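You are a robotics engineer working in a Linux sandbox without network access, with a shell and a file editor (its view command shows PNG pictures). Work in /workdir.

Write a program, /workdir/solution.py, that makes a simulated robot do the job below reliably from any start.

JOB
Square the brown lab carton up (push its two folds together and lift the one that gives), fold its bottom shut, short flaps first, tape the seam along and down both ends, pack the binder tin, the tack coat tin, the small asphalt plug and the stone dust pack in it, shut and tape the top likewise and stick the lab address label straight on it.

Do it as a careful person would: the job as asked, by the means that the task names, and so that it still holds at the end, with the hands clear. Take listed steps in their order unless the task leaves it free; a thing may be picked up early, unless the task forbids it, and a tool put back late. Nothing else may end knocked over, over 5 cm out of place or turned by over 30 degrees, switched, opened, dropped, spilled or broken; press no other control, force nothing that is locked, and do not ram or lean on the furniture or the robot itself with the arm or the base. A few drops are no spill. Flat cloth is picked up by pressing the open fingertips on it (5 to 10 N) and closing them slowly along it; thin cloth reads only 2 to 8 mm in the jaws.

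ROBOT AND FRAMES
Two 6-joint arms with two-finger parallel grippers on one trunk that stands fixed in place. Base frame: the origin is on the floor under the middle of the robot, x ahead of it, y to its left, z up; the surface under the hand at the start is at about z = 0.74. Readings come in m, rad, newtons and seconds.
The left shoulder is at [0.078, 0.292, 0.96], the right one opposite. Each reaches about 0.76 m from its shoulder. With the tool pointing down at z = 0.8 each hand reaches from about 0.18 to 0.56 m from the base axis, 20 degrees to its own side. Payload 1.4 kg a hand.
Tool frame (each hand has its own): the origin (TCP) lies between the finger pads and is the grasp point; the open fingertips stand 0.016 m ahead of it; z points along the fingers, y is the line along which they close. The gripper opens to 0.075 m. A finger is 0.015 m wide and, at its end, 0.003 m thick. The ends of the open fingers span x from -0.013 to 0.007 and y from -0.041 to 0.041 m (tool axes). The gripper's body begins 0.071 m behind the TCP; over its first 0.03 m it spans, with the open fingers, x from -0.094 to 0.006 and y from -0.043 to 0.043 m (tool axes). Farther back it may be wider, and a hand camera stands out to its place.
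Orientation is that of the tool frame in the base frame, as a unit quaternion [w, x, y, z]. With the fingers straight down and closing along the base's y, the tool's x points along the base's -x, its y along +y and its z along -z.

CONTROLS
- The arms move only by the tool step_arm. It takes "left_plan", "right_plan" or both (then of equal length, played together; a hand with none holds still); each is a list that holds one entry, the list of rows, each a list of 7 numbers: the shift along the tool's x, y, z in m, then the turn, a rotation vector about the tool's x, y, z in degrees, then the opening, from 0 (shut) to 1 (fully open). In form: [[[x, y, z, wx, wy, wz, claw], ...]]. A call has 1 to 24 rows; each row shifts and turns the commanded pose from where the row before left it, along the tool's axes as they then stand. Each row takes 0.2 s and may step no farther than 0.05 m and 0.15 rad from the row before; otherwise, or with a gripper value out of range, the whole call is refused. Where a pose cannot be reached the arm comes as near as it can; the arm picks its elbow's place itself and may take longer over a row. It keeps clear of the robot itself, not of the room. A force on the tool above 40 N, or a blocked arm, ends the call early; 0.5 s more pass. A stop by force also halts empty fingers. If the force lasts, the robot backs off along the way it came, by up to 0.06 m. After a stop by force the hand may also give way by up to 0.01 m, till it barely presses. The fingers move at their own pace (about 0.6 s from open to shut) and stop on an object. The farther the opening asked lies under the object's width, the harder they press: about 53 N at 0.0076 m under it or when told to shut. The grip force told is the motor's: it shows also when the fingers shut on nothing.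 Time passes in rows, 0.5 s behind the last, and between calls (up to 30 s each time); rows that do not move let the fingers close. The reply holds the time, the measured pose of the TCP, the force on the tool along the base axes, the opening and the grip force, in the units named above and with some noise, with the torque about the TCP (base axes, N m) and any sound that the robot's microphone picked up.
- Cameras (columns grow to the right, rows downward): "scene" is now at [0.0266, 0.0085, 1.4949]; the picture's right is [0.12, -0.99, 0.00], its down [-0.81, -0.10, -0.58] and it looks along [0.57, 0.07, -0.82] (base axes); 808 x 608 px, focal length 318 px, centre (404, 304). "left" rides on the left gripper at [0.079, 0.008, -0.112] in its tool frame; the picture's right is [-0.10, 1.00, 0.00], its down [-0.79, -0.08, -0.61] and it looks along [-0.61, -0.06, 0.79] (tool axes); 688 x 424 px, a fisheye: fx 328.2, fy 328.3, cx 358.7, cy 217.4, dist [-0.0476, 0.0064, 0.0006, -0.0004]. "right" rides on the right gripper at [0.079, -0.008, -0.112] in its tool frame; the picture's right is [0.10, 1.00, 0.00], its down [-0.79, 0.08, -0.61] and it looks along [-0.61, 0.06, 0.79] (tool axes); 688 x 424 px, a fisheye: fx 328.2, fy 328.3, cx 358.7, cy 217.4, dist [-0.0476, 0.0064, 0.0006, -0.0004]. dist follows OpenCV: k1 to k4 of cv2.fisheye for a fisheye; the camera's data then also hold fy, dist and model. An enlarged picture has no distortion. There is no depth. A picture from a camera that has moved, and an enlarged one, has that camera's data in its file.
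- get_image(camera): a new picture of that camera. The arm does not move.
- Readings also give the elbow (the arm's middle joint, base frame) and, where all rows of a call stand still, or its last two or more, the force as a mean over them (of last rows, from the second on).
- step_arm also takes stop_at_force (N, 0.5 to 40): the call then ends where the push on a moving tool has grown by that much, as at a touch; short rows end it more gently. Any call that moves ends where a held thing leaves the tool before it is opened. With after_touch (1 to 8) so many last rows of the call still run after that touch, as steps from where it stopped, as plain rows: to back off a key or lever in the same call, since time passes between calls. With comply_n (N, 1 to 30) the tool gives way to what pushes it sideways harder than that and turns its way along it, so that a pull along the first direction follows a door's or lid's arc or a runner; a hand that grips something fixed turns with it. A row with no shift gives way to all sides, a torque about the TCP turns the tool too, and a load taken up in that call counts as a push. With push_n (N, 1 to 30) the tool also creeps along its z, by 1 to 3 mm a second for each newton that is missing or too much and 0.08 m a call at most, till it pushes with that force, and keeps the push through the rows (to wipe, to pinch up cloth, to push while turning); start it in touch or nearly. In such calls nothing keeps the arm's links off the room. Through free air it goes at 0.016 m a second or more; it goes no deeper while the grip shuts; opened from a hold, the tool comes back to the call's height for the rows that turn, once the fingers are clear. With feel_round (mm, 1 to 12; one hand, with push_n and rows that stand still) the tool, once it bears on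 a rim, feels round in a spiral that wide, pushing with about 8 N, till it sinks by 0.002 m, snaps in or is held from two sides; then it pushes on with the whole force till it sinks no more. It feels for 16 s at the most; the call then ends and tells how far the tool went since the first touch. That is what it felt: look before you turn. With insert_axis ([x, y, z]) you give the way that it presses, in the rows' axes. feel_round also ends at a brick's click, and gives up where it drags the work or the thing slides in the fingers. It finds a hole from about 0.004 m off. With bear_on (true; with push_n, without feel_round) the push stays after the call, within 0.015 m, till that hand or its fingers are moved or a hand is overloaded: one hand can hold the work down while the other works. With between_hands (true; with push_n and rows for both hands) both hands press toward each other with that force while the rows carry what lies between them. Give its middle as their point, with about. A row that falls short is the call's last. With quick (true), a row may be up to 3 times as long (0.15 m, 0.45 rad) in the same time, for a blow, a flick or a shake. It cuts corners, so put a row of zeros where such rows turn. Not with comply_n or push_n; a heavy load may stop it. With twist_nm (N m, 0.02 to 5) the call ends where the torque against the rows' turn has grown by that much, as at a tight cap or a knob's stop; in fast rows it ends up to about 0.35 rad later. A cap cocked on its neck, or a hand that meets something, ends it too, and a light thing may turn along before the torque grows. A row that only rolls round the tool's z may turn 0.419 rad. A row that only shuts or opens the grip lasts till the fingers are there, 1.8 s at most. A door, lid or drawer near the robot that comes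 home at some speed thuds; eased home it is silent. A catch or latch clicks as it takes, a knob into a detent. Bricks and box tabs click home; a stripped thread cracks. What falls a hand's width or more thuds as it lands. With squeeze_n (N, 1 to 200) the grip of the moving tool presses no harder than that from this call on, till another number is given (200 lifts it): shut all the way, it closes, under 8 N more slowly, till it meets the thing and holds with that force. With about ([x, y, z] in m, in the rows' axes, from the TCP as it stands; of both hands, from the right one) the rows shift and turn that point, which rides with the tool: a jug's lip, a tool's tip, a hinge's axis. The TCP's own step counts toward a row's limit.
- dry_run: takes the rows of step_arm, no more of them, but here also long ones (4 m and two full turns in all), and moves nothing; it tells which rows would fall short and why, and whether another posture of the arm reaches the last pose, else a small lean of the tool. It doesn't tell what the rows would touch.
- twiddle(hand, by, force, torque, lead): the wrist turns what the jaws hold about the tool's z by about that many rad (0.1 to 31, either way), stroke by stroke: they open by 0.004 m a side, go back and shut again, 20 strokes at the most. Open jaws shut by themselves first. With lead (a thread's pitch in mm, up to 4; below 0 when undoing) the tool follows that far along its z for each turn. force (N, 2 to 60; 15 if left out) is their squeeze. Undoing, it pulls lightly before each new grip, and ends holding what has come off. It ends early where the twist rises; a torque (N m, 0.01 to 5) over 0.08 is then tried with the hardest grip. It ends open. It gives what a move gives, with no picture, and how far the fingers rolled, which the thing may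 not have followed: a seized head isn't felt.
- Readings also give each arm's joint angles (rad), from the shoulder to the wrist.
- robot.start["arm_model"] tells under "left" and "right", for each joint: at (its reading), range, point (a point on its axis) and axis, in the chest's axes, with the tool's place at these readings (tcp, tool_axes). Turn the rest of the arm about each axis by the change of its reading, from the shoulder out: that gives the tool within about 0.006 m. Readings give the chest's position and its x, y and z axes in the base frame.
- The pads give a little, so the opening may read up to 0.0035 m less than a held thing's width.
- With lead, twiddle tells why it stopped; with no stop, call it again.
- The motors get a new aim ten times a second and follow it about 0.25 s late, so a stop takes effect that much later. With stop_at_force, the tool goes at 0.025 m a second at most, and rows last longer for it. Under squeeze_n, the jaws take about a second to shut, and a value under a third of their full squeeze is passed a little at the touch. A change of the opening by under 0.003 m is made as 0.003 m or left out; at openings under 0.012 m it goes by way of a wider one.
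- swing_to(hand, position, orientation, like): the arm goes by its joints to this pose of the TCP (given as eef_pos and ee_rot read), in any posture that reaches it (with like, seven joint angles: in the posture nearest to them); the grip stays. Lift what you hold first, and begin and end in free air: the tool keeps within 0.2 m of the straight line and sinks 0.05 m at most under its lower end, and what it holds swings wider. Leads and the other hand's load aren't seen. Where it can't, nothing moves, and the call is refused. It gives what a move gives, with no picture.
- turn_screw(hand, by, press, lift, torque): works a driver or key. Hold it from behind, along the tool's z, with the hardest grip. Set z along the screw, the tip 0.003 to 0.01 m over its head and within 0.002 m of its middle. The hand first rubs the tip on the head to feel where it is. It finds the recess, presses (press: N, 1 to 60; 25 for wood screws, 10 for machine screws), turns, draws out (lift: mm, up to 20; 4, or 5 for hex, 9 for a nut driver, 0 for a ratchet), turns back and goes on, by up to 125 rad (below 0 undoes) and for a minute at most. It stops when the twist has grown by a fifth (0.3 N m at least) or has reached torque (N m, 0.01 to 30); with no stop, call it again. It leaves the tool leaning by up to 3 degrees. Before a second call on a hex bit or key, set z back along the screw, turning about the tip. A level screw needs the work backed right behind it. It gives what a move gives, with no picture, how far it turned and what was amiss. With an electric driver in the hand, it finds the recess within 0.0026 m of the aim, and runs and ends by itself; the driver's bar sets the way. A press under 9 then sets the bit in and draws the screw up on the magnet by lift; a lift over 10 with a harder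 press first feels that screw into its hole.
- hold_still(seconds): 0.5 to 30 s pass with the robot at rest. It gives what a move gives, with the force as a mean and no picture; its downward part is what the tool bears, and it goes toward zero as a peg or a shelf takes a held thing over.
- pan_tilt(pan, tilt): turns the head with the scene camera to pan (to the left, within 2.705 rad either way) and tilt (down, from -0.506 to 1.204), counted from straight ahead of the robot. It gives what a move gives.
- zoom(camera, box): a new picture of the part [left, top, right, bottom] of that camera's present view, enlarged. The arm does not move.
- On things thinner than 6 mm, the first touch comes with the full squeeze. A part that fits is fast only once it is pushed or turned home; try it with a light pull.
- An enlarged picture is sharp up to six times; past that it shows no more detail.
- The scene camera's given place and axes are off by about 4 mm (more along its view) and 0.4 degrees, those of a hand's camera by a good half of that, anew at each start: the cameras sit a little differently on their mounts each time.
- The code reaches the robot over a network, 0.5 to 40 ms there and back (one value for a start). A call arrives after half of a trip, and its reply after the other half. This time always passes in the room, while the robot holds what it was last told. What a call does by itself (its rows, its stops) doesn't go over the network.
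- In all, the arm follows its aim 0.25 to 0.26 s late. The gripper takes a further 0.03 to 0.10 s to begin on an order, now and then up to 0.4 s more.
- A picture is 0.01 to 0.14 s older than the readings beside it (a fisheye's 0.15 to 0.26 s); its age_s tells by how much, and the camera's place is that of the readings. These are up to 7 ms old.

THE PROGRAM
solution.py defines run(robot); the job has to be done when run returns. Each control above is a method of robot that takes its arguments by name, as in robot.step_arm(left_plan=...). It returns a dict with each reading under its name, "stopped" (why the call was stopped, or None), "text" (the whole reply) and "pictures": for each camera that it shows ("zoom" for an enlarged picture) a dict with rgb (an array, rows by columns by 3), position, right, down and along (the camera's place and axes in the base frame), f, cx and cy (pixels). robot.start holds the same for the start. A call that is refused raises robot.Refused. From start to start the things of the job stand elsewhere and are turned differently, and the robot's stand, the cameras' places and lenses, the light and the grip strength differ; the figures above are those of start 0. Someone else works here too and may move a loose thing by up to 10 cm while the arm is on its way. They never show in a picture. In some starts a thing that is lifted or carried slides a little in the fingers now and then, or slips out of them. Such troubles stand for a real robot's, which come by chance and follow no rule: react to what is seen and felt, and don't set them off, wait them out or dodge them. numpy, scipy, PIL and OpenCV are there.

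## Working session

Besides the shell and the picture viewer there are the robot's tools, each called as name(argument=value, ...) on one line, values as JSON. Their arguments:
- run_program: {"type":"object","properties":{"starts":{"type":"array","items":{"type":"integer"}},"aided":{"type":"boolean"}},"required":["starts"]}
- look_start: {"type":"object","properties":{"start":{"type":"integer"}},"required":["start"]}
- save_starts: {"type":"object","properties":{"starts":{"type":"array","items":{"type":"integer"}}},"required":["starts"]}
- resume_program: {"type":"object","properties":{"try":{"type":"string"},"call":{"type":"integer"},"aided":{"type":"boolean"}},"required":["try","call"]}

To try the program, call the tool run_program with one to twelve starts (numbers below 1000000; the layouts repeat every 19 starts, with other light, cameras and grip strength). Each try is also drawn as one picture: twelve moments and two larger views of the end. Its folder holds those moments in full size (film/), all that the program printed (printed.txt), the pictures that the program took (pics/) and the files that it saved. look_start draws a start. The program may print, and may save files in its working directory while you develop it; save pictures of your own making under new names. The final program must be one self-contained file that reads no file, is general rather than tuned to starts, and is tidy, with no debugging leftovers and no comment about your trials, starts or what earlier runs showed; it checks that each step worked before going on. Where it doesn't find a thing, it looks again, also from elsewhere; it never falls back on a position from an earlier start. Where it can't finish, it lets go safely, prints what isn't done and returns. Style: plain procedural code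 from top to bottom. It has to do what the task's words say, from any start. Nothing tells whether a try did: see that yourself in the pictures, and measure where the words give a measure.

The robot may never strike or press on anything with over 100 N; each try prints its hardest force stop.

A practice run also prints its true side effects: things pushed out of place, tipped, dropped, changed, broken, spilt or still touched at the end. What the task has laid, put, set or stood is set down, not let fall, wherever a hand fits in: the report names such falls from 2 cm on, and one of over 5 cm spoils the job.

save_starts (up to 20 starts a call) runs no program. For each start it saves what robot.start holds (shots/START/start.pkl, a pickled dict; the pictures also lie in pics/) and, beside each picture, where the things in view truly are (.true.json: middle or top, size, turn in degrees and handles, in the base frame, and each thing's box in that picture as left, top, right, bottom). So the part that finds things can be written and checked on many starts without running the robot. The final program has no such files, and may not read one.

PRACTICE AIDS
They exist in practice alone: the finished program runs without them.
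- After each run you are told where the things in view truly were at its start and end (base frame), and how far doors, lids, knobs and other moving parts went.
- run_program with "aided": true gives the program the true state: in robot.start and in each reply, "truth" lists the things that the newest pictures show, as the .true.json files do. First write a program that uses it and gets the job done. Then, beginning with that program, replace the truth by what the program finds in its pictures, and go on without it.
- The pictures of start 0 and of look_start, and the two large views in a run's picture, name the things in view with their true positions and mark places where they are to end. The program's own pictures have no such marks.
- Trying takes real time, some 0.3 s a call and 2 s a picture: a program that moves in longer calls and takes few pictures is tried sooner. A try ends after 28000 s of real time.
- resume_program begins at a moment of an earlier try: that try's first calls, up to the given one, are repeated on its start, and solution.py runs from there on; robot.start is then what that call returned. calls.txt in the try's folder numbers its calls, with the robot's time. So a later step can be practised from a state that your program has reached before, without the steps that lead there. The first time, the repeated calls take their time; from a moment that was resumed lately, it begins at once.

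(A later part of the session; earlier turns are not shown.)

```bash
cd /workdir; cat src/60_handling.py src/80_packing.py
```

```text
# ---------------------------------------------------------------- taking and putting down

HOVER = 0.07


def carried(grasp, thing, target):
    """The hand's pose when the thing that it grasps has got to a target."""
    turn = rot(Z, target.yaw - thing.yaw)
    return level(target.at, 0) + turn @ (grasp[0] - level(thing.at, 0)), turn @ grasp[1]


def above(pose, height):
    return moved(pose, height * (Z - pose[1][:, 2]) / 2)


def access(hand, pose, world, opening):
    """The room at a pose and above it."""
    return (room(hand, stop, world, opening) for stop in (pose, eased(hand, above(pose, HOVER))))


def choose(options, measure, what, enough=0.012, least=0.0):
    option, free = roomiest(options, measure, enough)
    if free < least:
        raise Trouble(f"there is no room to {what}")
    return option


def spot(hand, name):
    """Check with the hand's camera that a thing is still in its place; gives that place more exactly."""
    known = S.things[name]
    wait(0.5)
    seen = refine(name, photo(hand), known)
    if seen:
        turn = (seen.yaw - known.yaw + 90) % 180 - 90
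        if apart(note(name, changed(seen, yaw=known.yaw + turn)).at, known.at) < 0.025 and abs(turn) < 20:
            return S.things[name]
    raise Trouble(f"the {name} is no longer where it was")


def fasten(hand, name, grasp, weight, centre):
    """From now on the thing goes with the hand."""
    (p, R), thing = grasp, S.things.pop(name)
    S.held[hand] = SimpleNamespace(name=name, thing=thing, grasp=grasp, width=width(hand), weight=weight,
                                   centre=R.T @ (centre - p), skin=(skin(shape(name, thing)) - p) @ R)


def check_load(hand):
    load = S.held[hand]
    if load and abs(width(hand) - load.width) > 0.006:
        S.held[hand], S.things[load.name] = None, changed(load.thing, at=pose(hand)[0][:2])
        raise Trouble(f"the {load.name} slipped out of the fingers")


def take(hand, name, grasp, opening, size, weight, squeeze):
    travel({hand: above(grasp, HOVER)}, opening)
    known, seen = S.things[name], spot(hand, name)
    grasp = carried(grasp, known, seen)
    move({hand: [above(grasp, 0.02)]}, 0.012)
    move({hand: [grasp]}, 0.005)
    settle({hand: grasp})
    grip(hand, 0.0, squeeze_n=squeeze)
    wait(0.8)
    if abs(width(hand) - size) > 0.006:
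        grip(hand, opening)
        raise Trouble(f"the {name} was not gripped")
    fasten(hand, name, grasp, weight, level(seen.at, grasp[0][2]) + 0.01 * toward(seen.yaw) * (name == "gun"))
    S.held[hand].opening = opening


def lift(hand):
    move({hand: [above(S.held[hand].grasp, 0.04)]}, 0.006)
    check_load(hand)


def lower(hand, goal, opening):
    """Set the load down and let go of it."""
    check_load(hand)
    move({hand: [moved(goal, 0.012 * Z)]})
    settle({hand: moved(goal, 0.012 * Z)}, 0.002)
    shift(hand, -0.015 * Z, 0.004)
    check_load(hand)
    S.held[hand] = None
    play({hand: [S.aim[hand]] * 2})
    grip(hand, opening)


def put_down(hand, target):
    load = S.held[hand]
    goal = carried(load.grasp, load.thing, target)
    travel({hand: above(goal, 0.04)})
    lower(hand, goal, load.opening)
    S.things[load.name] = target
    move({hand: [above(S.aim[hand], HOVER)]}, 0.015)


def withdraw():
    """Back out of whatever the hands were doing, and put back what they hold."""
    for hand in sorted(SIDE, key=lambda hand: bool(S.held[hand])):
        here, world = pose(hand), obstacles()
        free = room(hand, here, world)
        if free < 0.02 and apart(here[0], PARK[hand][0]) > 0.05:
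            ways = (0.08 * Z, -0.08 * here[1][:, 2], 0.05 * (Z + SIDE[hand] * Y), 0.06 * SIDE[hand] * Y)
            out, _ = roomiest([eased(hand, moved(here, way)) for way in ways],
                              lambda end: (room(hand, between(here, end, s / 6), world) - free for s in range(2, 7)), -0.003)
            move({hand: [here, out]})
        if S.held[OTHER[hand]]:
            park(hand)
    for hand, load in S.held.items():
        if load and load.name != "label":
            check_load(hand)
            put_down(hand, load.thing)
    park()


def let_go():
    """At the very end: what a hand still holds is set down where it is, and the arms go clear."""
    for hand, load in S.held.items():
        if load and load.name != "label":
            with suppress(Trouble):
                move({hand: [(level(S.aim[hand][0], load.grasp[0][2] - 0.005), S.aim[hand][1])]}, 0.005, stop_at_force=15)
            S.held[hand] = None
            grip(hand, OPEN)
            shift(hand, HOVER * Z)
    park()


# ---------------------------------------------------------------- the tape gun's places

GUN_OPENING = 0.05
TAPING_GRIP = np.array([-0.055, -0.018, 0.003])


def moving_grasps(gun):
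    """By the handle, with the camera toward its end."""
    return [(level(gun.at, GUN_Z) + rot(Z, gun.yaw) @ [along, -0.018, 0.003], tool(gun.yaw, pitch))
            for pitch, along in product((0, 12, -12), (-0.075, -0.06))]


def taping_grasp(gun):
    """By the handle, with the camera toward the roller."""
    return level(gun.at, GUN_Z) + rot(Z, gun.yaw) @ TAPING_GRIP, tool(gun.yaw - 180)


def regauge_gun(on_table=False):
    """The gun may slide and swivel in the fingers; the dark ring on its roll tells the hand's camera how it lies
    in them. While it is still flat on the table, its depth in the fingers is fitted in place of the swivel."""
    load, picture, (p, R) = S.held["right"], photo("right"), pose("right")
    if on_table:
        load.grasp = load.grasp[0], load.grasp[1] @ turned(rotvec(load.grasp[1].T @ R) * Y)
    spokes, radii = np.array([toward(angle) for angle in range(110, 251, 4)]), np.arange(0.02, 0.052, 0.0001)
    red = cv2.GaussianBlur(picture.rgb[..., 0].astype(np.float32), (0, 0), 0.8)

    def grasp(n):
        turn = load.grasp[1] @ rot(Y, 0 if on_table else n[2] / 0.0016)
        return load.grasp[0] + turn @ [n[0], n[1], n[2] * on_table], turn

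    def ring(n):
        turn, flat = R @ grasp(n)[1].T, rot(Z, load.thing.yaw)
        return p + turn @ (level(load.thing.at, GUN_Z) + flat @ (GUN_HUB + 0.026 * Z) - grasp(n)[0]), turn @ flat

    def misses(n):
        centre, face = ring(n)
        return np.linalg.norm(meet(picture, sights, centre, face[:, 2]) - centre, axis=1) - GUN_RING

    numbers = np.zeros(3)
    for _ in range(2):
        centre, face = ring(numbers)
        points = centre + (radii[:, None] * spokes[:, None]) @ face.T
        values = sample(picture, red, points)
        dips = np.minimum(values[:, :-50], values[:, 50:]) / (values[:, 25:-25] + 10)
        sights = (points[np.arange(len(spokes)), 25 + dips.argmax(1)] - picture.position)[dips.max(1) > 1.3]
        fit = len(sights) > 15 and least_squares(misses, numbers, loss="soft_l1", f_scale=0.0002, x_scale=0.001)
        if not fit or np.median(np.abs(fit.fun)) > 0.0005:
            raise Trouble("the gun does not lie right in the fingers")
        numbers = fit.x
    load.grasp = grasp(numbers)


def take_gun(grasp):
    take("right", "gun", grasp, GUN_OPENING, 0.022, 4.9, 200)


def move_gun(targets, for_taping):
    """Carry the gun to the first of some places that has room."""
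    gun, here = S.things["gun"], obstacles()

    def measures(option):
        target, grasp = option
        yield from access("right", grasp, here, GUN_OPENING)
        yield spacing("gun", target) - 0.02 * for_taping
        there = obstacles(gun=target)
        yield from access("right", carried(grasp, gun, target), there, GUN_OPENING)
        if for_taping:
            yield from access("right", taping_grasp(target), there, GUN_OPENING)

    grasps = sorted(moving_grasps(gun), key=lambda grasp: -min(0.012, *access("right", grasp, here, GUN_OPENING)))
    enough = min(0.012, *access("right", grasps[0], here, GUN_OPENING)) - 0.002
    target, grasp = choose(product(targets, grasps[:3]), measures, "put the gun down", enough)
    take_gun(grasp)
    lift("right")
    if S.gun_home is None:
        S.gun_home = S.held["right"].thing
    put_down("right", target)
    if apart(locate("gun").at, target.at) > 0.025:
        raise Trouble("the gun is not where it was put")


def stage_gun():
    """Out of the carton's way, and turned so that it can be taken for taping."""
    locate("gun")
    front, _, right, _ = S.table
    stages = [SimpleNamespace(at=(base("right") + reach * toward(azimuth))[:2], yaw=azimuth + turn)
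              for reach, azimuth, turn in product((0.3, 0.34, 0.38, 0.42), range(-75, 0, 8), (95, 80, 110))]
    hubs = [(stage, stage.at + (rot(Z, stage.yaw) @ GUN_HUB)[:2]) for stage in stages]
    move_gun([stage for stage, (x, y) in sorted(hubs, key=lambda pair: max(pair[1][1], -0.58))
              if x > front + 0.075 and y > right + 0.075], True)


def return_gun():
    """The carton makes way first."""
    home = stacked(shape("gun", S.gun_home))
    bring_carton(lambda carton: [place for y in (-0.04, 0.02) for place in places(carton, work_places(carton)[0].at[0], y)
                                 if gaps(home, skin(shape("carton", place))).min() > 0.05], 0.03)
    locate("gun")
    move_gun([changed(S.gun_home, at=S.gun_home.at + (dx, dy)) for dx, dy in product((0, 0.02, -0.02), (0, -0.02, 0.02))], False)


# ---------------------------------------------------------------- packing

SLOTS = {"binder tin": (1, None), PACK: (-1, None),  # two stacks that the short flaps can swing past:
         "tack coat tin": (1, "binder tin"), "small asphalt plug": (-1, PACK)}  # the side, and what lies under
SNUG = 0.008


def item_width(name):
    return 2 * ITEMS[name][1][1]


def item_grasps(hand, name, item, pitches=(0, 15, 25, 35, 43, 50, 55)):
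    """Ways to grip a thing by its sides, the plainest first. A box turns into line with the fingers."""
    radial = heading(item.at - base(hand)[:2])
    along = (item.yaw - radial + 90) % 180 - 90
    offs = along + np.array([0, -180 * np.sign(along), 12, -12]) if name == PACK else (0, 30, -30, 60, -60, 90, -90)
    for off, pitch in product(offs, pitches):
        R = tool(radial + off, pitch)
        yield tip_at(level(item.at, TABLE + ITEMS[name][1][2] + 0.01 * ramp(pitch, 35, 55)) + 0.006 * R[:, 2], R)


def best_grasp(name, item, world, hands=SIDE, **limits):
    """A hand and its grasp, and the room that they have."""
    hands = sorted(hands, key=lambda hand: apart(base(hand), item.at))
    return roomiest([(hand, grasp) for hand in hands for grasp in item_grasps(hand, name, item, **limits)],
                    lambda option: access(*option, world, OPEN), SNUG)


def take_item(hand, name, grasp):
    take(hand, name, grasp, OPEN, item_width(name), 1.2, 18)
    lift(hand)


def drag_item(name):
    """With a fingertip on its top, slide a thing to where it can be gripped."""
    item, world = S.things[name], obstacles([name])
    hand = min(SIDE, key=lambda hand: apart(base(hand), item.at))
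    radial, top = heading(item.at - base(hand)[:2]), TABLE + 2 * ITEMS[name][1][2]

    def finger(at, R):
        return tip_at(level(at, top) - np.interp(apart(base(hand), item.at), (0.66, 0.7), (0.008, 0.018)) * toward(radial), R)

    def measures(option):
        way, R = option
        for share in (1, 0, 0.25, 0.5, 0.75):
            yield spacing(name, changed(item, at=item.at + share * way)) - 0.002
            yield from access(hand, finger(item.at + share * way, R), world, 0.0)
        yield best_grasp(name, changed(item, at=item.at + way), world)[1]

    ways = [length * toward(radial + 180 + turn)[:2] for length, turn in product((0.06, 0.1, 0.15), (0, 30, -30, 60, -60, 90, -90))]
    way, R = choose(product(ways, [tool(radial, pitch, roll) for pitch, roll in product((20, 32, 42), (90, -90, 110, -110))]),
                    measures, f"slide the {name}", SNUG)
    travel({hand: above(finger(item.at, R), HOVER)}, 0.0)
    start = finger(spot(hand, name).at, R)
    move({hand: [moved(start, 0.012 * Z)]})
    settle({hand: moved(start, 0.012 * Z)}, 0.002)
    move({hand: [pushing(hand, moved(start, share * level(way, 0)), -6 * Z) for share in (0, 0.5, 1.15)]}, 0.005)
    note(name, changed(item, at=item.at + way))
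    move({hand: [moved(start, level(way, 0.01)), above(moved(start, level(way, 0)), HOVER)]}, 0.015)


def move_item(name, xs, ys, suits):
    """Carry a thing to the nearest free place that suits."""
    for _ in range(3):
        item, world = S.things[name], obstacles([name])
        (hand, grasp), free = best_grasp(name, item, world)
        if free > 0.004:
            break
        drag_item(name)
        locate(name)
    else:
        raise Trouble(f"the {name} is out of reach")

    def measures(target):
        yield spacing(name, target) - 0.025
        yield from access(hand, carried(grasp, item, target), world, OPEN)
        yield suits(target)

    spots = sorted((np.array(spot) for spot in product(xs, ys) if spot[0] > S.table[0] + 0.06), key=lambda spot: apart(spot, item.at))
    swing = heading(item.at - base(hand)[:2])
    target = choose((SimpleNamespace(at=spot, yaw=item.yaw + heading(spot - base(hand)[:2]) - swing + turn)
                     for spot, turn in product(spots, (0, 30, -30))), measures, f"put the {name} down", SNUG)
    take_item(hand, name, grasp)
    put_down(hand, target)


def keep_in_reach(name):
    """Move a thing aside if the carton is going to stand too close in front of it."""
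    standing = changed(work_places(S.things["carton"])[0], stance="upright")
    worlds = [obstacles([name, "table"], carton=changed(standing, at=standing.at + (0.015, dy))) for dy in (-0.025, 0.025)]

    def suits(item):
        clear = gaps(stacked(shape("carton", standing)), skin(shape(name, item))).min() - 0.05
        return min(clear, *(best_grasp(name, item, world)[1] for world in worlds))

    if suits(locate(name)) < 0.004 and -0.3 < S.things[name].at[1] < 0.2:
        move_item(name, np.arange(0.5, 0.66, 0.05), np.r_[-0.55:-0.36:0.06, 0.16:0.5:0.06], suits)


def way_in(name):
    """The hand's poses from over the carton down to a thing's place in it, leaning away from the long wall."""
    (centre, u, v), (side, under), half = frame(), SLOTS[name], ITEMS[name][1]
    R = rot(u, side * 15) @ tool(heading(u) + 180)
    rest = BOARD + 0.002 + (2 * ITEMS[under][1][2] if under else 0) + half[2] + half[1] * sin(15)
    return [tip_at(level(centre + side * across * v, TABLE + height) + 0.006 * R[:, 2], R)
            for across, height in ((0.02, 0.245), (0.025, 0.17), (0.034, 0.115), (0.038, rest + 0.035), (0.038, rest))]


def gone_in(name):
    """Whether a thing has left the fingers over the carton and is not to be seen beside it."""
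    centre, u, v = frame()
    way = level(S.things[name].at - centre[:2], 0) if name in S.things else np.zeros(3)
    if abs(way @ u) > LONG / 2 or abs(way @ v) > SHORT / 2:
        return False
    S.things.pop(name, None)
    if thing := seen_from_head(name, search(name, S.overview)):
        note(name, thing)
    return not thing


def pack(name):
    """The right hand takes a thing from straight above; one that lies too far for that is brought nearer first."""
    bring_carton(work_places)
    if gone_in(name):
        return
    for _ in range(3):
        world = obstacles([name])
        (_, grasp), free = best_grasp(name, locate(name), world, ["right"], pitches=[0])
        if free > 0.004:
            break
        move_item(name, np.arange(0.24, 0.53, 0.04), np.r_[-0.5:-0.33:0.04, 0.06:0.2:0.025],
                  lambda target: best_grasp(name, target, world, ["right"], pitches=[0])[1])
    else:
        raise Trouble(f"the {name} can't be taken from above")
    carton = see_carton()
    take_item("right", name, grasp)
    over, *down, goal = way_in(name)
    travel({"right": over})
    check_load("right")
    for stop in down:
        move({"right": [stop]}, 0.012)
        settle({"right": stop}, 0.002)
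    lower("right", goal, item_width(name) + 0.008)
    move({"right": down[-1:]}, 0.006)
    move({"right": [*down[-2::-1], over]}, 0.015)
    park()
    if apart(see_carton().at, carton.at) > 0.02:
        raise Trouble("the carton has moved under the hand")
```

```bash
cd /workdir; cat src/30_pictures.py src/40_finding.py
```

```text
# ---------------------------------------------------------------- pictures

def project(picture, points):
    x, y, z = np.moveaxis((points - picture.position) @ picture.R, -1, 0)
    if picture.dist is None:
        scale = 1 / np.maximum(z, 1e-3)
    else:
        radius = np.hypot(x, y) + 1e-12
        angle = np.arctan2(radius, z)
        scale = angle * np.polyval([*picture.dist[::-1], 1], angle ** 2) / radius
    return np.stack([x * scale, y * scale], -1) * picture.f + picture.middle


def rays(picture, pixels):
    """Lines of sight of a picture without distortion."""
    flat = (np.asarray(pixels, float) - picture.middle) / picture.f
    return np.concatenate([flat, np.ones_like(flat[..., :1])], -1) @ picture.R.T


def meet(picture, sight, point, normal):
    """Where lines of sight meet a plane."""
    return picture.position + sight * ((point - picture.position) @ normal / (sight @ normal))[..., None]


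def sample(picture, image, points):
    pixels = project(picture, points).astype(np.float32)
    return cv2.remap(image, pixels[..., 0], pixels[..., 1], cv2.INTER_LINEAR)


def developed(reply, key, camera):
    """A picture of a reply, with the camera's place as the robot tells it."""
    data = reply["pictures"][key]
    R = Rotation.from_matrix(np.column_stack([data["right"], data["down"], data["along"]])).as_matrix()
    picture = SimpleNamespace(camera=camera, rgb=np.asarray(data["rgb"]), f=data["f"], dist=data.get("dist"),
                              middle=np.array([data["cx"], data["cy"]]) - 0.5, told=(np.array(data["position"]), R))
    if camera != "scene":
        p, held = read_pose(S.reply, camera)
        picture.q = inverse(camera, (p, held))
        picture.mount = held.T @ (picture.told[0] - p), held.T @ R
    return corrected(picture, S.error)


def corrected(picture, errors):
    """The picture with its camera where it truly was."""
    error = errors[picture.camera]
    if picture.camera == "scene":
        return changed(picture, position=picture.told[0] + error[:3], R=turned(error[3:]) @ picture.told[1])
    p, R = true_pose(picture.camera, picture.q, error)
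    return changed(picture, position=p + R @ (picture.mount[0] + error[9:12]),
                   R=R @ turned(error[12:]) @ picture.mount[1])


def photo(camera):
    return developed(ask("get_image", camera=camera), camera, camera)


def close_up(point, radius):
    """An enlarged picture of the scene camera round a point."""
    wide = S.overview
    height, width = wide.rgb.shape[:2]
    half = np.clip(radius * wide.f / ((point - wide.position) @ wide.R[:, 2]), height / 12, height / 2 - 1)
    half = np.array([half * width / height, half])
    middle = np.clip(project(wide, point), half, [width, height] - half)
    return developed(ask("zoom", camera="scene", box=[float(a) for a in (*(middle - half), *(middle + half))]),
                     "zoom", "scene")


def aimed(picture, point, radius, size=420):
    """The part of a picture round a point, as seen by a camera without distortion that looks straight at it."""
    along = unit(point - picture.position)
    view = changed(picture, R=axes(unit(cross(picture.R[:, 1], along)), along), dist=None,
                   f=size / 2 * max(np.linalg.norm(point - picture.position) / radius, 0.7),
                   middle=np.full(2, size / 2 - 0.5))
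    points = view.position + rays(view, np.moveaxis(np.indices((size, size))[::-1], 0, -1))
    view.rgb = sample(picture, picture.rgb, points)
    view.grey = table_colour(picture)
    return view


def table_colour(picture):
    """The colour of the bare table in this picture, against which all other colours are judged."""
    grid = np.stack(np.meshgrid(np.arange(0.28, 0.75, 0.005), np.arange(-0.6, 0.6, 0.005), [TABLE]), -1)[:, :, 0]
    pixels = sample(picture, picture.rgb, grid).reshape(-1, 3).astype(float)
    pixels = pixels[(pixels.min(1) > 0.72 * pixels.max(1)) & (pixels.mean(1) > 85) & (pixels.mean(1) < 200)]
    if len(pixels) > 150:
        S.grey[picture.camera] = np.median(pixels, 0)
    return S.grey[picture.camera]


def ramp(values, low, high):
    return np.clip((values - low) / (high - low), 0, 1)


def likeness(rgb, grey, colour):
    """For each pixel, from 0 to 1, how well it fits a named colour."""
    logs = np.log(cv2.GaussianBlur(rgb.astype(np.float32), (0, 0), 1.0) + 4) - np.log(np.float32(grey) + 4)
    red, yellow, light = logs[..., 0] - logs[..., 1], logs[..., 1] - logs[..., 2], logs.mean(-1)
    warm, plain = red + yellow, ramp(np.abs(red) + np.abs(yellow), 0.4, 0.2)
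    if colour == "card":
        return ramp(warm, 0.1, 0.4) * ramp(yellow - 0.4 * red, -0.05, 0.05) * ramp(light, -2.2, -1.8)
    if colour == "bare card":
        return ramp(warm, 0.1, 0.4) * ramp(warm, 0.9, 0.7) * ramp(light, -1.6, -1.2)
    if colour == "gun":
        return ramp(warm, 0.4, 0.8)
    if colour == "red":
        return ramp(red - yellow, 0.15, 0.5)
    if colour == "orange":
        return ramp(yellow, 0.4, 0.55) * ramp(red, 0.25, 0.35)
    if colour == "blue":
        return ramp(-warm, 0.2, 0.6) * ramp(-yellow, 0.05, 0.2)
    if colour == "green":
        return ramp(yellow - red, 0.15, 0.55) * ramp(-red, 0.05, 0.25)
    if colour == "dark":
        return ramp(light, -0.3, -0.6) * ramp(np.abs(warm), 0.7, 0.4)
    if colour == "white":
        return ramp(light, 0.05, 0.25) * plain
    return ramp(light, -0.5, -0.3) * ramp(np.abs(red) + np.abs(yellow), 0.16, 0.1)


def outline(picture, clouds, paints=repeat(1)):
    """The mask of the pixels that convex clouds of points cover; a paint of 0 rubs out what lies behind."""
    mask = np.zeros(picture.rgb.shape[:2], np.uint8)
    for cloud, paint in zip(clouds, paints):
        if picture.dist is None:
            cloud = cloud[(cloud - picture.position) @ picture.R[:, 2] > 0.01]
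        if len(cloud) > 2:
            pixels = np.clip(project(picture, cloud), -4000, 4000) * 16
            cv2.fillConvexPoly(mask, cv2.convexHull(pixels.astype(np.int32)), paint, shift=4)
    return mask


def hidden(picture, names=()):
    """The mask of the pixels that the robot, the named things or the picture's border take up."""
    clouds = [np.array([[x, y, 0.86] for x in np.linspace(-0.1, 0.152, 8) for y in np.linspace(-0.4, 0.4, 9)])]
    for hand in SIDE:
        p, R = pose(hand)
        blocks = hand_blocks(width(hand))
        own = picture.camera == hand
        clouds += [p + block @ R.T for block in (blocks[:3] if own else blocks)]
        if S.held[hand] and S.held[hand].name in names:
            clouds.append(p + S.held[hand].skin @ R.T)
        if not own:
            joints = chain(hand, inverse(hand, (p, R)))[1]
            clouds += [np.vstack([joints[k] + 0.04 * BOX_CORNERS, joints[k + 1] + 0.035 * BOX_CORNERS]) for k in (1, 2, 3)]
    clouds += [corners(a) for name in names if name in S.things for a in shape(name, S.things[name])]
    mask = outline(picture, clouds) | (picture.rgb.max(-1) == 0)
    return cv2.dilate(mask, np.ones((7, 7), np.uint8))


def match(view, colour, parts_for, start, steps, ignore=(), paints=repeat(1)):
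    """Fit the outline of a shape to the pixels of a colour. Gives the shape's numbers, a score, the
    share of its visible outline that has the colour, and the share of it that is visible."""
    seen = 1 - hidden(view, ignore)
    gain = (2 * likeness(view.rgb, view.grey, colour) - 1) * seen

    def mask(numbers):
        return outline(view, [corners(a) for a in parts_for(numbers)], paints)

    def score(numbers):
        return cv2.sumElems(cv2.copyTo(gain, mask(numbers)))[0]

    best, steps = np.array(start, float), np.diag(steps)
    steps = steps[steps.any(1)]
    top = score(best)
    for scale in (1, 0.5, 0.25, 0.12, 0.06, 0.03):
        for _ in range(12):
            before = top
            for step in np.vstack([steps, -steps]) * scale:
                value = score(best + step)
                if value > top:
                    best, top = best + step, value
            if top == before:
                break
    whole, visible = int(mask(best).sum()), int((mask(best) & seen).sum())
    return SimpleNamespace(numbers=best, score=top, share=0.5 + 0.5 * top / max(visible, 1), visible=visible / max(whole, 1))


# ---------------------------------------------------------------- finding the things

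def patch(centre, half, round_=False):
    return part(centre, np.eye(3), half, round_)


def look(colour, z, radius, parts, paints=(1,)):
    """A thing's colour, the height and radius to look at, and its parts that have the colour (1) or hide it (0)."""
    return SimpleNamespace(colour=colour, z=z, radius=radius, parts=parts, paints=paints)


TIN = [patch(-0.005 * Z, (0.0268, 0.0268, 0.013), True), patch(0.013 * Z, (0.0275, 0.0275, 0.005), True),
       patch(0.018 * Z, (0.0245, 0.0245, 0), True)]
LOOKS = {"gun": look("red", GUN_Z, 0.2, [patch((-0.089, -0.018, 0), (0.062, 0.0098, 0.0148)),
                                         patch(GUN_HUB + 0.0265 * Z, (0.036, 0.036, 0), True)], (1, 1)),
         "label": look("white", LABEL_Z, 0.11, [patch(0 * Z, (*LABEL / 2, 0))]),
         "binder tin": look("red", 0.758, 0.08, TIN, (1, 0, 1)),
         "tack coat tin": look("blue", 0.758, 0.08, TIN, (1, 0, 1)),
         "small asphalt plug": look("dark", 0.759, 0.08, [patch(0 * Z, ITEMS["small asphalt plug"][1], True)]),
         PACK: look("green", 0.757, 0.09, [patch(0 * Z, ITEMS[PACK][1]), patch(0.017 * Z, (0.028, 0.0185, 0))], (1, 0))}
MAP_STEP = 0.003


def table_map(picture, colour, z, ignore=()):
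    """A colour's likeness seen from straight above, and the place of each cell."""
    grid = np.stack(np.meshgrid(np.arange(0.08, 1.1, MAP_STEP), np.arange(-0.9, 0.9, MAP_STEP), [z]), -1)[:, :, 0]
    image = likeness(picture.rgb, table_colour(picture), colour) * (1 - hidden(picture, ignore))
    return sample(picture, image, grid), grid


def blob(picture, colour, z, radius, ignore=()):
    """The place on the table where a colour best fills a disc and not the ring round it."""
    values, grid = table_map(picture, colour, z, ignore)
    front, back, right, left = S.table
    on_table = (grid[..., 0] > front) & (grid[..., 0] < back - 0.03) & (grid[..., 1] > right + 0.03) & (grid[..., 1] < left - 0.03)
    reach = int(1.6 * radius / MAP_STEP)
    distance = np.hypot(*(np.indices((2 * reach + 1,) * 2) - reach)) * MAP_STEP
    disc, ring = distance < radius, (distance > 1.25 * radius) & (distance < 1.6 * radius)
    response = cv2.filter2D(values, -1, np.float32(disc / disc.sum() - ring / ring.sum())) * on_table
    return grid[np.unravel_index(response.argmax(), response.shape)]


def find_table(picture):
    """Front, back, right and left edge. The robot's plate may hide the front one."""
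    values, grid = table_map(picture, "table", TABLE)
    xs, ys = grid[0, :, 0], grid[:, 0, 1]
    depth, span = int(0.7 / MAP_STEP), int(1.4 / MAP_STEP)
    across = np.convolve(values[:, (xs > 0.35) & (xs < 0.75)].mean(1) - 0.3, np.ones(span), "valid")
    right = ys[across.argmax()]
    profile = values[(ys > right + 0.03) & (ys < right + 1.37)].mean(0)
    drop = np.convolve(profile, np.r_[-np.ones(6), np.ones(6)], "same")
    back = xs[depth:][drop[depth:-6].argmax()]
    return np.array([back - 0.7, back, right, right + 1.4])


def find_poster(picture):
    """The instruction sheet that leans at the back of the table."""
    view = aimed(picture, np.array([S.table[0] + 0.53, S.table[2:].mean(), TABLE + 0.12]), 0.42, 600)
    white = likeness(view.rgb, view.grey, "white") * (1 - hidden(view))
    shapes = cv2.findContours(np.uint8(white > 0.5), cv2.RETR_EXTERNAL, cv2.CHAIN_APPROX_SIMPLE)[0]
    inner = [cv2.convexHull(a) for a in shapes if a.min() > 0]
    if not inner:
        raise Trouble("the instruction sheet is not in view")
    view.rgb[:] = view.grey
    cv2.fillConvexPoly(view.rgb, max(inner, key=cv2.contourArea), (1.4 * view.grey).clip(0, 255).tolist())

    def sheet(n):
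        return SimpleNamespace(at=n[:2], yaw=n[2], lean=POSTER_LEAN)

    fit = match(view, "white", lambda n: shape("poster", sheet(n)), [S.table[0] + 0.46, S.table[2:].mean(), 0], [0.03, 0.03, 3])
    if fit.share < 0.85:
        raise Trouble("the instruction sheet is not in view")
    return sheet(fit.numbers)


def refine(name, picture, guess):
    """A small thing's place from one picture, near a guess; None if it isn't seen there."""
    looks = LOOKS[name]
    view = aimed(picture, level(guess.at, looks.z), looks.radius, 300)
    others = [other for other in S.things if other != name and other != "poster" and (name, other) != ("label", "feeder")]
    away = 0.018 * toward(heading(view.R[:, 2]))[:2]
    turns = {"gun": (0, -35, 35), "label": (0, -30, 30), PACK: range(0, 180, 30)}.get(name)
    pivot = GUN_HUB * (name == "gun")

    def thing(n):
        return SimpleNamespace(at=n[:2] - (rot(Z, n[2]) @ pivot)[:2], yaw=n[2])

    def parts_for(n):
        return placed(looks.parts, level(thing(n).at, looks.z), rot(Z, n[2]))

    middle = guess.at[:2] + (rot(Z, guess.yaw) @ pivot)[:2]
    starts = [(*middle, guess.yaw + turn) for turn in turns] if turns else [(*middle + k * away, guess.yaw) for k in (0, -1, 1)]
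    fit = max((match(view, looks.colour, parts_for, start, [0.012, 0.012, 8 * bool(turns)], others, looks.paints)
               for start in starts), key=lambda fit: fit.score)
    if name == "gun" and picture.camera == "scene" and fit.visible < 0.55:
        fit.numbers[2] = guess.yaw  # the handle is hidden, and the hub doesn't tell the turn
    return thing(fit.numbers) if fit.share > 0.65 and fit.visible > (0.2 if name == "gun" else 0.45) else None


def search(name, picture):
    """A first guess of a small thing's place from a picture of the whole table."""
    colour, z = LOOKS[name].colour, LOOKS[name].z
    others = [other for other in S.things if other != name and (name, other) != ("label", "feeder")]
    if name == "label":
        return SimpleNamespace(at=blob(picture, colour, z, 0.048, others), yaw=0.0)
    if name != "gun":
        return SimpleNamespace(at=blob(picture, colour, z, 0.035 if name == PACK else 0.028, others), yaw=0.0)
    hub = blob(picture, "gun", GUN_Z, 0.054, others)
    yaws, scores = np.arange(-180, 180, 2.0), 0
    for paint, ends in (("red", ([-0.15, -0.018, 0], [-0.04, -0.018, 0])), ("orange", ([0.105, -0.008, 0], [0.135, -0.03, 0]))):
        points = np.array([hub + (np.linspace(*ends, 12) - GUN_HUB) @ rot(Z, yaw).T for yaw in yaws])
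        scores += sample(picture, likeness(picture.rgb, table_colour(picture), paint), points).mean(1)
    yaw = yaws[scores.argmax()]
    return SimpleNamespace(at=hub - rot(Z, yaw) @ GUN_HUB, yaw=yaw)


def note(name, thing):
    if name == "label":
        thing.yaw = (thing.yaw + 90) % 180 - 90
        S.things["feeder"] = changed(thing, at=thing.at + 0.026 * toward(thing.yaw)[:2])
    S.things[name] = thing
    return thing


def seen_from_head(name, guess):
    for _ in range(3):
        thing = refine(name, close_up(level(guess.at, LOOKS[name].z), LOOKS[name].radius), guess)
        if not thing or apart(thing.at, guess.at) < 0.02:
            return thing
        guess = thing
    return None


def seen_from_hands(name):
    """Search the table with the hands' cameras."""
    for (hand, side), (x, y) in product(SIDE.items(), ((0.55, 0.42), (0.55, 0.15), (0.35, 0.52))):
        stop = next(viewpoints(hand, np.array([x, side * y, TABLE]), unit([-0.3, 0.2 * side, 1]), 0.28, 0.38), None)
        if stop:
            park(OTHER[hand])
            travel({hand: stop})
            wait(0.5)
            picture = photo(hand)
            thing = refine(name, picture, search(name, picture))
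            if thing and apart(thing.at, (x, side * y)) < 0.25:
                return thing
    return None


def locate(name):
    """Find a small thing anew: where it was, elsewhere on the table, or hidden from the head."""
    survey()
    thing = name in S.things and seen_from_head(name, S.things[name])
    thing = thing or seen_from_head(name, search(name, S.overview)) or seen_from_hands(name)
    if not thing:
        raise Trouble(f"the {name} was not found")
    return note(name, thing)


def survey():
    """With the arms out of the way, note the small things that have been moved."""
    park()
    S.overview = photo("scene")
    for name in [name for name in LOOKS if name in S.things]:
        known = S.things[name]
        thing = refine(name, S.overview, known)
        if not thing or apart(thing.at, known.at) > 0.012:
            guess = search(name, S.overview)
            if apart(guess.at, known.at) < 0.13 and (thing := seen_from_head(name, guess)):
                note(name, thing)


def see_carton(*guesses):
    """Fit the carton's place, and its fold angle while no flaps hold it square; keep the guess that fits best.
    With one end shut its outline is the same any way up, so the first guess and an unchanged place count more."""
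    guesses = guesses or [S.things["carton"]]
    centre = carton_centre(guesses[0])
    view = aimed(close_up(centre, 0.3), centre, 0.34)

    def fitted(guess):
        loose = guess.fold > FLAT and not any(guess.upper + guess.lower)
        fit = match(view, "card", lambda n: shape("carton", changed(guess, at=n[:2], yaw=n[2], fold=n[3])),
                    [*guess.at[:2], guess.yaw, guess.fold], [0.016, 0.016, 5, 6 * loose], ["gun"])
        fit.score *= (1.04 if guess is guesses[0] else 1) * (0.9 if apart(fit.numbers, guess.at) > 0.025 else 1)
        return fit, changed(guess, at=fit.numbers[:2], yaw=fit.numbers[2], fold=fit.numbers[3])

    left, right, near, far = guesses[0].upper
    half_done = [changed(guesses[0], upper=upper) for upper in ((60, 60, near, far), (left, right, near, 25), (left, right, near, 45))]
    for options in (guesses, half_done):
        fit, carton = max(map(fitted, options), key=lambda pair: pair[0].score)
        if fit.share > 0.85 and fit.visible > 0.35:
            return note("carton", carton)
    raise Trouble("the carton is not seen as it should be")


def find_flat_carton():
    values, grid = table_map(S.overview, "bare card", TABLE + 0.012, ["poster", "gun"])
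    solid = cv2.morphologyEx(np.uint8(values > 0.5), cv2.MORPH_OPEN, np.ones((7, 7), np.uint8))
    count, labels, stats, _ = cv2.connectedComponentsWithStats(cv2.dilate(solid, np.ones((5, 5), np.uint8)))
    if count < 2:
        raise Trouble("the flat carton is not in view")
    points = grid[labels == 1 + stats[1:, cv2.CC_STAT_AREA].argmax()]
    way = np.linalg.eigh(np.cov(points[:, :2].T))[1][:, 1]
    see_carton(SimpleNamespace(at=points.mean(0)[:2], yaw=heading(way) % 180 - 180, stance="lying", fold=FLAT,
                               upper=(0, 0, 0, 0), lower=(0, 0, 0, 0)))


def look_round():
    """Find the table and what the head sees on it."""
    park()
    S.overview, S.things = photo("scene"), {name: S.things[name] for name in S.things if name == "poster"}
    S.table = find_table(S.overview)
    if "poster" not in S.things:
        note("poster", find_poster(S.overview))
    for name in ("gun", "carton", "label", *ITEMS):
        if name == "carton":
            find_flat_carton()
        elif thing := seen_from_head(name, search(name, S.overview)):
            note(name, thing)


def find_things():
    look_round()
    for name in LOOKS:
        if name not in S.things:
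            locate(name)
```

```bash
cd /workdir; cat src/70_turning.py src/75_closing.py
```

```text
# ---------------------------------------------------------------- carrying and turning the carton

TIP_EDGE = 0.007 * X  # the fingertips' edge on the camera's side
SHUT = (90, 90, 90, 90)
CLASP_FORCE = 11


def quartered(carton):
    """The carton after a quarter turn that takes its near side up."""
    if carton.stance != "lying":
        return changed(carton, stance="lying", upper=carton.lower, lower=carton.upper)
    return changed(carton, stance="upright" if carton.lower == SHUT else "on flaps")


def clasp(hand, hold, stop, out=0.0, force=0.0):
    """Open fingertips on an end wall at a stop of the carton's flight. They hold only if they lean less than 45."""
    (swing, lean, roll), (point, yaw, done) = hold, stop
    inward = SIDE[hand] * toward(yaw)
    R = leaning(inward, sin(swing - done) * toward(yaw + 90) - cos(swing - done) * Z, lean) @ rot(Z, roll)
    touch = point - inward * (LONG / 2 + BOARD + out)
    return pushing(hand, tip_at(touch, R, cos(roll) * TIP_EDGE), force * inward, touch)


def flight(carton, target, turn, offset):
    """The carton's way just over the table: the point that the hands hold, the yaw and the turn so far."""
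    centre, u, v = frame(carton)
    held = centre + offset[0] * v + offset[1] * Z
    profile = (np.vstack([corners(a) for a in shape("carton", carton)]) - held) @ np.column_stack([v, Z])
    end = carton_centre(target) + (offset[0] * cos(turn) + offset[1] * sin(turn)) * toward(target.yaw + 90)
    stops = []
    for share in np.linspace(0, 1, 19 if turn else 5):
        depth = (profile @ [sin(turn * share), -cos(turn * share)]).max()
        stops.append((level(held + (end - held) * share, TABLE + depth),
                      carton.yaw + (target.yaw - carton.yaw) * share, turn * share))
    return stops


def carry_carton(targets, turn=0):
    """Between both hands to the first of some places that has room, with a quarter turn if asked."""
    carton, others, here = S.things["carton"], obstacles(["carton"]), obstacles()
    rise = (0.025 if turn else 0.012) * Z
    holds = list(product((58, 50, 66, 42) if turn else (0, 15, -15, 30, -30, 45, -45), (35, 30, 38), (0, 180)))
    if not turn:
        offsets = [(0, 0)] if carton.stance == "on flaps" else [(0, 0.025), (0, 0.037)]
    elif carton.stance == "lying":
        offsets = [(-0.022 * (carton.lower == SHUT), up) for up in (0.03, 0.04, 0.015)]
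    else:
        offsets = [(0, 0), (-0.02, 0)]

    def best_hold(hand, target, offset):
        stops, there = flight(carton, target, turn, offset), obstacles(carton=target)

        def measures(hold):
            for stop, world in ((stops[0], here), (stops[-1], there)):
                yield room(hand, clasp(hand, hold, stop, 0.02), world, OPEN)
                yield room(hand, clasp(hand, hold, stop), others, OPEN)
                yield 0.4 * freedom(hand, clasp(hand, hold, stop, 0, CLASP_FORCE)) + 0.004
            yield from (room(hand, moved(clasp(hand, hold, stop), rise), others, OPEN) for stop in stops[1::4])
        return roomiest(holds, measures, 0.01)

    def measures(option):
        yield spacing("carton", option[0]) - 0.005
        yield from (best_hold(hand, *option)[1] for hand in SIDE)

    target, offset = choose(product(targets, offsets), measures, "carry the carton", 0.007)
    stops, chosen = flight(carton, target, turn, offset), {hand: best_hold(hand, target, offset)[0] for hand in SIDE}

    def hands(stop, up=0.0, out=0.0, force=0.0):
        return {hand: moved(clasp(hand, hold, stop, out, force), up * rise) for hand, hold in chosen.items()}

    def check():
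        if abs(np.linalg.norm(tip("left") - tip("right")) - LONG - 0.012) > 0.022:
            raise Trouble("the carton is not between the hands")

    travel(hands(stops[0], out=0.03), OPEN)
    move(together(hands(stops[0], out=0.01), hands(stops[0]), hands(stops[0], force=CLASP_FORCE)), 0.008)
    check()
    move(together(*(hands(stop, 1, force=CLASP_FORCE) for stop in stops)), 0.012)
    move(together(hands(stops[-1], force=CLASP_FORCE)), 0.005)
    note("carton", target)
    check()
    move(together(hands(stops[-1], force=5), hands(stops[-1]), hands(stops[-1], out=0.03)), 0.008)


def places(carton, x, y, spread=0.02):
    """Places for the carton round a wanted one, the nearest first."""
    steps = sorted(product((0, -1, 1, -2), (0, -1, 1, -2, 2)), key=lambda step: np.hypot(*step))
    return [changed(carton, at=np.array([x, y]) + spread * np.array(step), yaw=-90.0, fold=90.0) for step in steps
            if x + spread * step[0] > S.table[0] + 0.095]


def work_places(carton):
    return places(carton, max(0.39, S.table[0] + 0.125), -0.12)


def taping_places(carton):
    return places(carton, 0.41, -0.15)


def turning_places(carton):
    return work_places(carton)[:1] + [changed(place, yaw=yaw) for y, yaw in ((-0.08, -90.0), (-0.12, -102.0))
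                                      for place in places(carton, max(0.37, S.table[0] + 0.125), y)[:9]]


def bring_carton(targets, tolerance=0.025):
    """See to it that the carton stands square to the robot at one of some places."""
    for _ in range(3):
        survey()
        carton = see_carton()
        wanted = choose(targets(carton), lambda place: [spacing("carton", place)], "put the carton", 0.017)
        if apart(carton.at, wanted.at) < tolerance and abs(carton.yaw - wanted.yaw) < 200 * tolerance:
            return carton
        carry_carton([place for place in targets(carton) if apart(place.at, wanted.at) < tolerance])
    raise Trouble("the carton does not stay where it is put")


def turn_carton(stance):
    for _ in range(4):
        survey()
        guesses = [S.things["carton"]]
        for _ in range(3):
            guesses.append(quartered(guesses[-1]))
        carton = see_carton(*guesses)
        if carton.stance == stance:
            return
        carry_carton(turning_places(quartered(carton)), 90)
    raise Trouble("the carton does not stand")


# ---------------------------------------------------------------- folding the flaps

def set_flaps(**angles):
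    carton = S.things["carton"]
    note("carton", changed(carton, upper=tuple(angles.get(name, old) for name, old in zip(("left", "right", "near", "far"), carton.upper))))


def fold_short_flaps():
    """Both at once and far into the carton, so that they spring back to level."""
    centre, u, _ = frame()
    hinges = {hand: centre - side * LONG / 2 * u + (WALL / 2 - BOARD) * Z for hand, side in SIDE.items()}

    def fingers(angle, force=0.0, off=0.0, steep=78):
        poses = {}
        for hand, side in SIDE.items():
            along, out = cos(angle) * Z + sin(angle) * side * u, sin(angle) * Z - cos(angle) * side * u
            R = leaning(side * u, -Z, np.interp(angle, (0, 110, 150), (40, 60, steep))) @ rot(Z, 180)
            touch = hinges[hand] + np.interp(angle, (90, 150), (0.06, 0.048)) * along + (0.003 + off) * out
            poses[hand] = pushing(hand, tip_at(touch, R, TIP_EDGE), -force * out, touch)
        return poses

    travel(fingers(0, off=0.03), 0.0)
    move(together(*(fingers(angle, np.interp(angle, (30, 120), (0, 6))) for angle in (*range(0, 131, 10), 137))))
    wait(8)
    reached = [(tip(hand) - hinges[hand]) @ np.column_stack([Z, side * u]) for hand, side in SIDE.items()]
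    move(together(*(fingers(angle, steep=68) for angle in range(130, 59, -10))))
    move(together({hand: moved(pose, 0.05 * Z) for hand, pose in fingers(60).items()}), 0.015)
    if min(heading(way) % 360 for way in reached) < 135:
        raise Trouble("the short flaps did not go down far enough")
    note("carton", changed(S.things["carton"], fold=90.0))
    set_flaps(left=90, right=90)


def fold_long_flap(name):
    """Both hands bear on the flap's edge and roll it down; it springs back half the way."""
    carton = see_carton()
    centre, u, v = frame()
    inward = v if name == "near" else -v
    hinge = centre + WALL / 2 * Z - (SHORT + BOARD) / 2 * inward
    pitch, bearing = (-2, np.array([-0.02, 0.005, -0.013])) if name == "near" else (28, np.array([0.01, 0.012, -0.028]))

    def fingers(angle, force=0.0, up=0.0):
        poses, slant = {}, min(8, 90 - angle)
        for hand, side in SIDE.items():
            touch = hinge + FLAP * (cos(angle) * Z + sin(angle) * inward) + up * Z - 0.055 * side * u
            rest = tip_at(touch, rot(v, -50 * side) @ tool(carton.yaw + 90, pitch), bearing * (1, side, 1))
            poses[hand] = pushing(hand, rest, force * (sin(slant) * inward - cos(slant) * Z), touch)
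        return poses

    travel(fingers(0, up=0.035), 0.0)
    move(together(fingers(0), fingers(0, 6)), 0.008)
    move(together(*(fingers(angle, 8) for angle in np.linspace(0, 90, 13)[1:])), 0.007)
    wait(6)
    short = min(tip(hand)[2] - tip_of(flat)[2] for hand, flat in fingers(90).items())
    move(together(fingers(90), *(fingers(angle, up=0.012) for angle in (80, 70, 60, 50)), fingers(40, up=0.04)), 0.015)
    if short > 0.025:
        set_flaps(left=60, right=60)
        raise Trouble(f"the {name} long flap did not go down")
    set_flaps(**{name: 50})


def fold_flaps():
    bring_carton(work_places)
    if min(S.things["carton"].upper[:2]) < 90:
        fold_short_flaps()
    for k, name in ((2, "near"), (3, "far")):
        if S.things["carton"].upper[k] < 50:
            park()
            fold_long_flap(name)


# ---------------------------------------------------------------- taping

ROLLER_RADIUS = 0.013
CANT = 2.5  # the loaded wrist rides higher than it is aimed, and the tape sticks only under a level roller
ABOVE = forward("left", np.array([-0.55, -0.15, 1.35, 0.3, -0.2, 1.5]))  # clear of the gun's way


def roller_in_hand():
    load = S.held["right"]
    return load.grasp[1].T @ (level(load.thing.at, GUN_Z) + rot(Z, load.thing.yaw) @ GUN_ROLLER - load.grasp[0])


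def gun_pose(point, yaw, lead, force=np.zeros(3)):
    """The right hand's aim for the roller to be at a point, the handle leading it leftward by an angle."""
    load, u = S.held["right"], toward(yaw)
    R = rot(u, -CANT) @ axes(sin(lead) * u - cos(lead) * Z, toward(yaw + 90)) @ tool(load.thing.yaw - 180).T @ load.grasp[1]
    return pushing("right", (point - R @ roller_in_hand(), R), force, point)


def taped(picture, start, end, across):
    """Whether a strip of the carton has tape on it, which is far less blue than the card on either side."""
    points = np.linspace(start, end, 16)[:, None] + np.array([-0.048, -0.011, 0.011, 0.048])[:, None] * across
    logs = np.log(sample(picture, cv2.GaussianBlur(picture.rgb.astype(np.float32), (0, 0), 1.5), points) + 4)
    warm, seen = logs[..., 0] - logs[..., 2], sample(picture, 1 - hidden(picture), points) > 0
    tape, card = warm[:, 1:3][seen[:, 1:3]], warm[:, ::3][seen[:, ::3]]
    return min(len(tape), len(card)) > 7 and np.mean(tape > np.median(card) + 0.22) > 0.85


def check_tape():
    """The head looks at the seam, and each hand at its end of the carton."""
    park()
    carton = S.things["carton"]
    see_carton(changed(carton, upper=SHUT), changed(carton, upper=(90, 90, 50, 50)))
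    centre, u, v = frame()
    middle = centre + (WALL / 2 + BOARD) * Z
    if not taped(close_up(middle, 0.16), middle - 0.115 * u, middle + 0.115 * u, v):
        raise Trouble("the seam is not taped all along")
    note("carton", changed(S.things["carton"], upper=SHUT))
    for hand, side in SIDE.items():
        edge = centre + WALL / 2 * Z - side * (LONG / 2 + BOARD) * u
        stops = viewpoints(hand, edge - 0.025 * Z, unit(0.7 * Z - side * u - 0.3 * v), 0.2, 0.3)
        for stop in islice((stop for stop in stops if side * (stop[0] + stop[1] @ LENS - edge) @ u < -0.1), 2):
            travel({hand: stop}, OPEN)
            wait(0.5)
            if taped(photo(hand), edge - 0.008 * Z, edge - 0.04 * Z, v):
                break
        else:
            raise Trouble(f"the tape does not run down the {hand} end")


def hold_long_flaps():
    """A left finger on each long flap keeps the seam shut. Gives the hand's pose without the push."""
    centre, u, _ = frame()
    rest = choose([tip_at(centre + (WALL / 2 + BOARD) * Z - back * u, leaning(u, -Z, lean) @ rot(Z, 180))
                   for back, lean in ((0.06, 55), (0.07, 50), (0.075, 44))],
                  lambda rest: [freedom("left", moved(rest, 0.075 * Z))], "hold the long flaps", 0.03)
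    travel({"left": moved(rest, 0.075 * Z)}, OPEN)
    for height, force in ((0.035, 0), (0.03, 10), (0.015, 14), (0, 17)):
        move({"left": [pushing("left", moved(rest, height * Z), -force * Z)]}, 0.008)
    if pose("left")[0][2] > rest[0][2] + 0.012:
        raise Trouble("the long flaps do not shut")
    return rest


def tape_seam():
    """Up the right wall, along the seam and down the left wall; then the tape is drawn over the blade."""
    locate("gun")
    bring_carton(taping_places, 0.014)
    take_gun(taping_grasp(S.things["gun"]))
    regauge_gun(on_table=True)
    lift("right")
    rest = hold_long_flaps()
    resting = S.things["carton"]
    carton = see_carton(changed(resting, upper=SHUT))
    note("carton", changed(carton, upper=resting.upper))
    centre, u, v = frame()
    top, wall = WALL / 2 + BOARD + ROLLER_RADIUS, LONG / 2 + BOARD + ROLLER_RADIUS

    def gun(along, height, lead, force=np.zeros(3)):
        return gun_pose(centre + along * u + height * Z - 0.002 * v, carton.yaw, lead, force)

    def press(along, height, lead):
        return gun(along + 0.002, top + height, lead, 6 * u - 0.5 * Z)

    def reached():
        p, R = pose("right")
        return (p + R @ roller_in_hand() - centre) @ u

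    def roll(step, *stops):
        move({"right": list(stops)}, step, 0.05)
        check_load("right")

    def brace(style, up=0.0, force=0.0):
        point = centre + (WALL / 2 + BOARD + up) * Z + style[0] * u + style[1] * v
        return pushing("left", tip_at(point, tool(heading(point - base("left")), 27, 103, style[2])), -force * (Z + u / 4))

    def measures(option):
        lead, *style = option
        yield room("right", gun(-0.165, top - 0.08, lead), obstacles(["carton"])) + 0.015
        for left, right in product((brace(style, 0, 12), brace(style, 0.03)),
                                   (gun(-0.157, top - 0.021, lead), press(0.004 - wall, -0.076, lead))):
            yield min(between_arms({"left": left, "right": right}, loads=False), 0.4 * freedom("left", left))
        yield between_arms({"left": brace(style), "right": gun(-0.15, top - 0.021, lead)}) + 0.01

    lead, *style = choose(product((85, 92, 78, 98, 70), (-0.02, -0.045, 0), (-0.012, -0.035, 0.035), (-20, -10)),
                          measures, "tape the left wall", 0.028)
    halfway = choose((0.02, 0.03, 0.04, 0.05), lambda along: [between_arms(
        {"left": S.aim["left"], "right": gun(along, top, -5, -9 * Z - u)}, loads=False)], "tape the seam", -0.004, -0.012)
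    travel({"right": gun(wall + 0.035, -0.014, -5)})
    regauge_gun()
    S.heard = ""
    roll(0.006, gun(wall + 0.02, -0.014, -5), gun(wall, -0.014, -5, -4 * u))
    roll(0.004, gun(wall, 0.031, -5, 0.5 * Z - 4 * u), gun(wall - 0.004, top, -5, 0.5 * Z - 1.5 * u))
    if "rip" not in S.heard:
        raise Trouble("the tape did not stick to the carton")
    roll(0.005, gun(0.118, top + 0.005, -5))
    regauge_gun()
    roll(0.005, gun(0.118, top, -5, -8 * Z))
    roll(0.006, gun(halfway, top, -5, -9 * Z - u))
    note("carton", carton)
    move({"left": [moved(rest, 0.01 * Z), moved(rest, 0.06 * Z - 0.05 * u)]}, 0.012)
    travel({"left": ABOVE}, 0.0)
    regauge_gun()
    roll(0.008, gun(-0.04, top, 35, -8 * Z - u))
    roll(0.008, gun(-0.105, top, min(lead, 85), -6 * Z))
    roll(0.004, gun(-0.15, top - 0.003, lead, -3.5 * Z))
    roll(0.004, gun(-0.157, top - 0.021, lead))
    travel({"left": brace(style, 0.03)})
    move({"left": [brace(style), brace(style, 0, 12)]}, 0.008)
    regauge_gun()
    roll(0.004, gun(-0.152, top - 0.043, lead))
    roll(0.004, press(0.004 - wall, -0.043, lead))
    felt = np.clip(reached(), -wall, 0.02 - wall)
    roll(0.004, press(felt, -0.043, lead), press(felt, -0.076, lead))
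    roll(0.006, gun(-0.165, top - 0.08, lead))
    move({"left": [brace(style, 0.03)]})
    park("left")
    roll(0.012, gun(-0.175, 0.01, 35), gun(-0.17, 0.11, 22))
    roll(0.03, gun(0.1, 0.11, 0))
    regauge_gun()
    put_down("right", S.held["right"].thing)
    check_tape()
```

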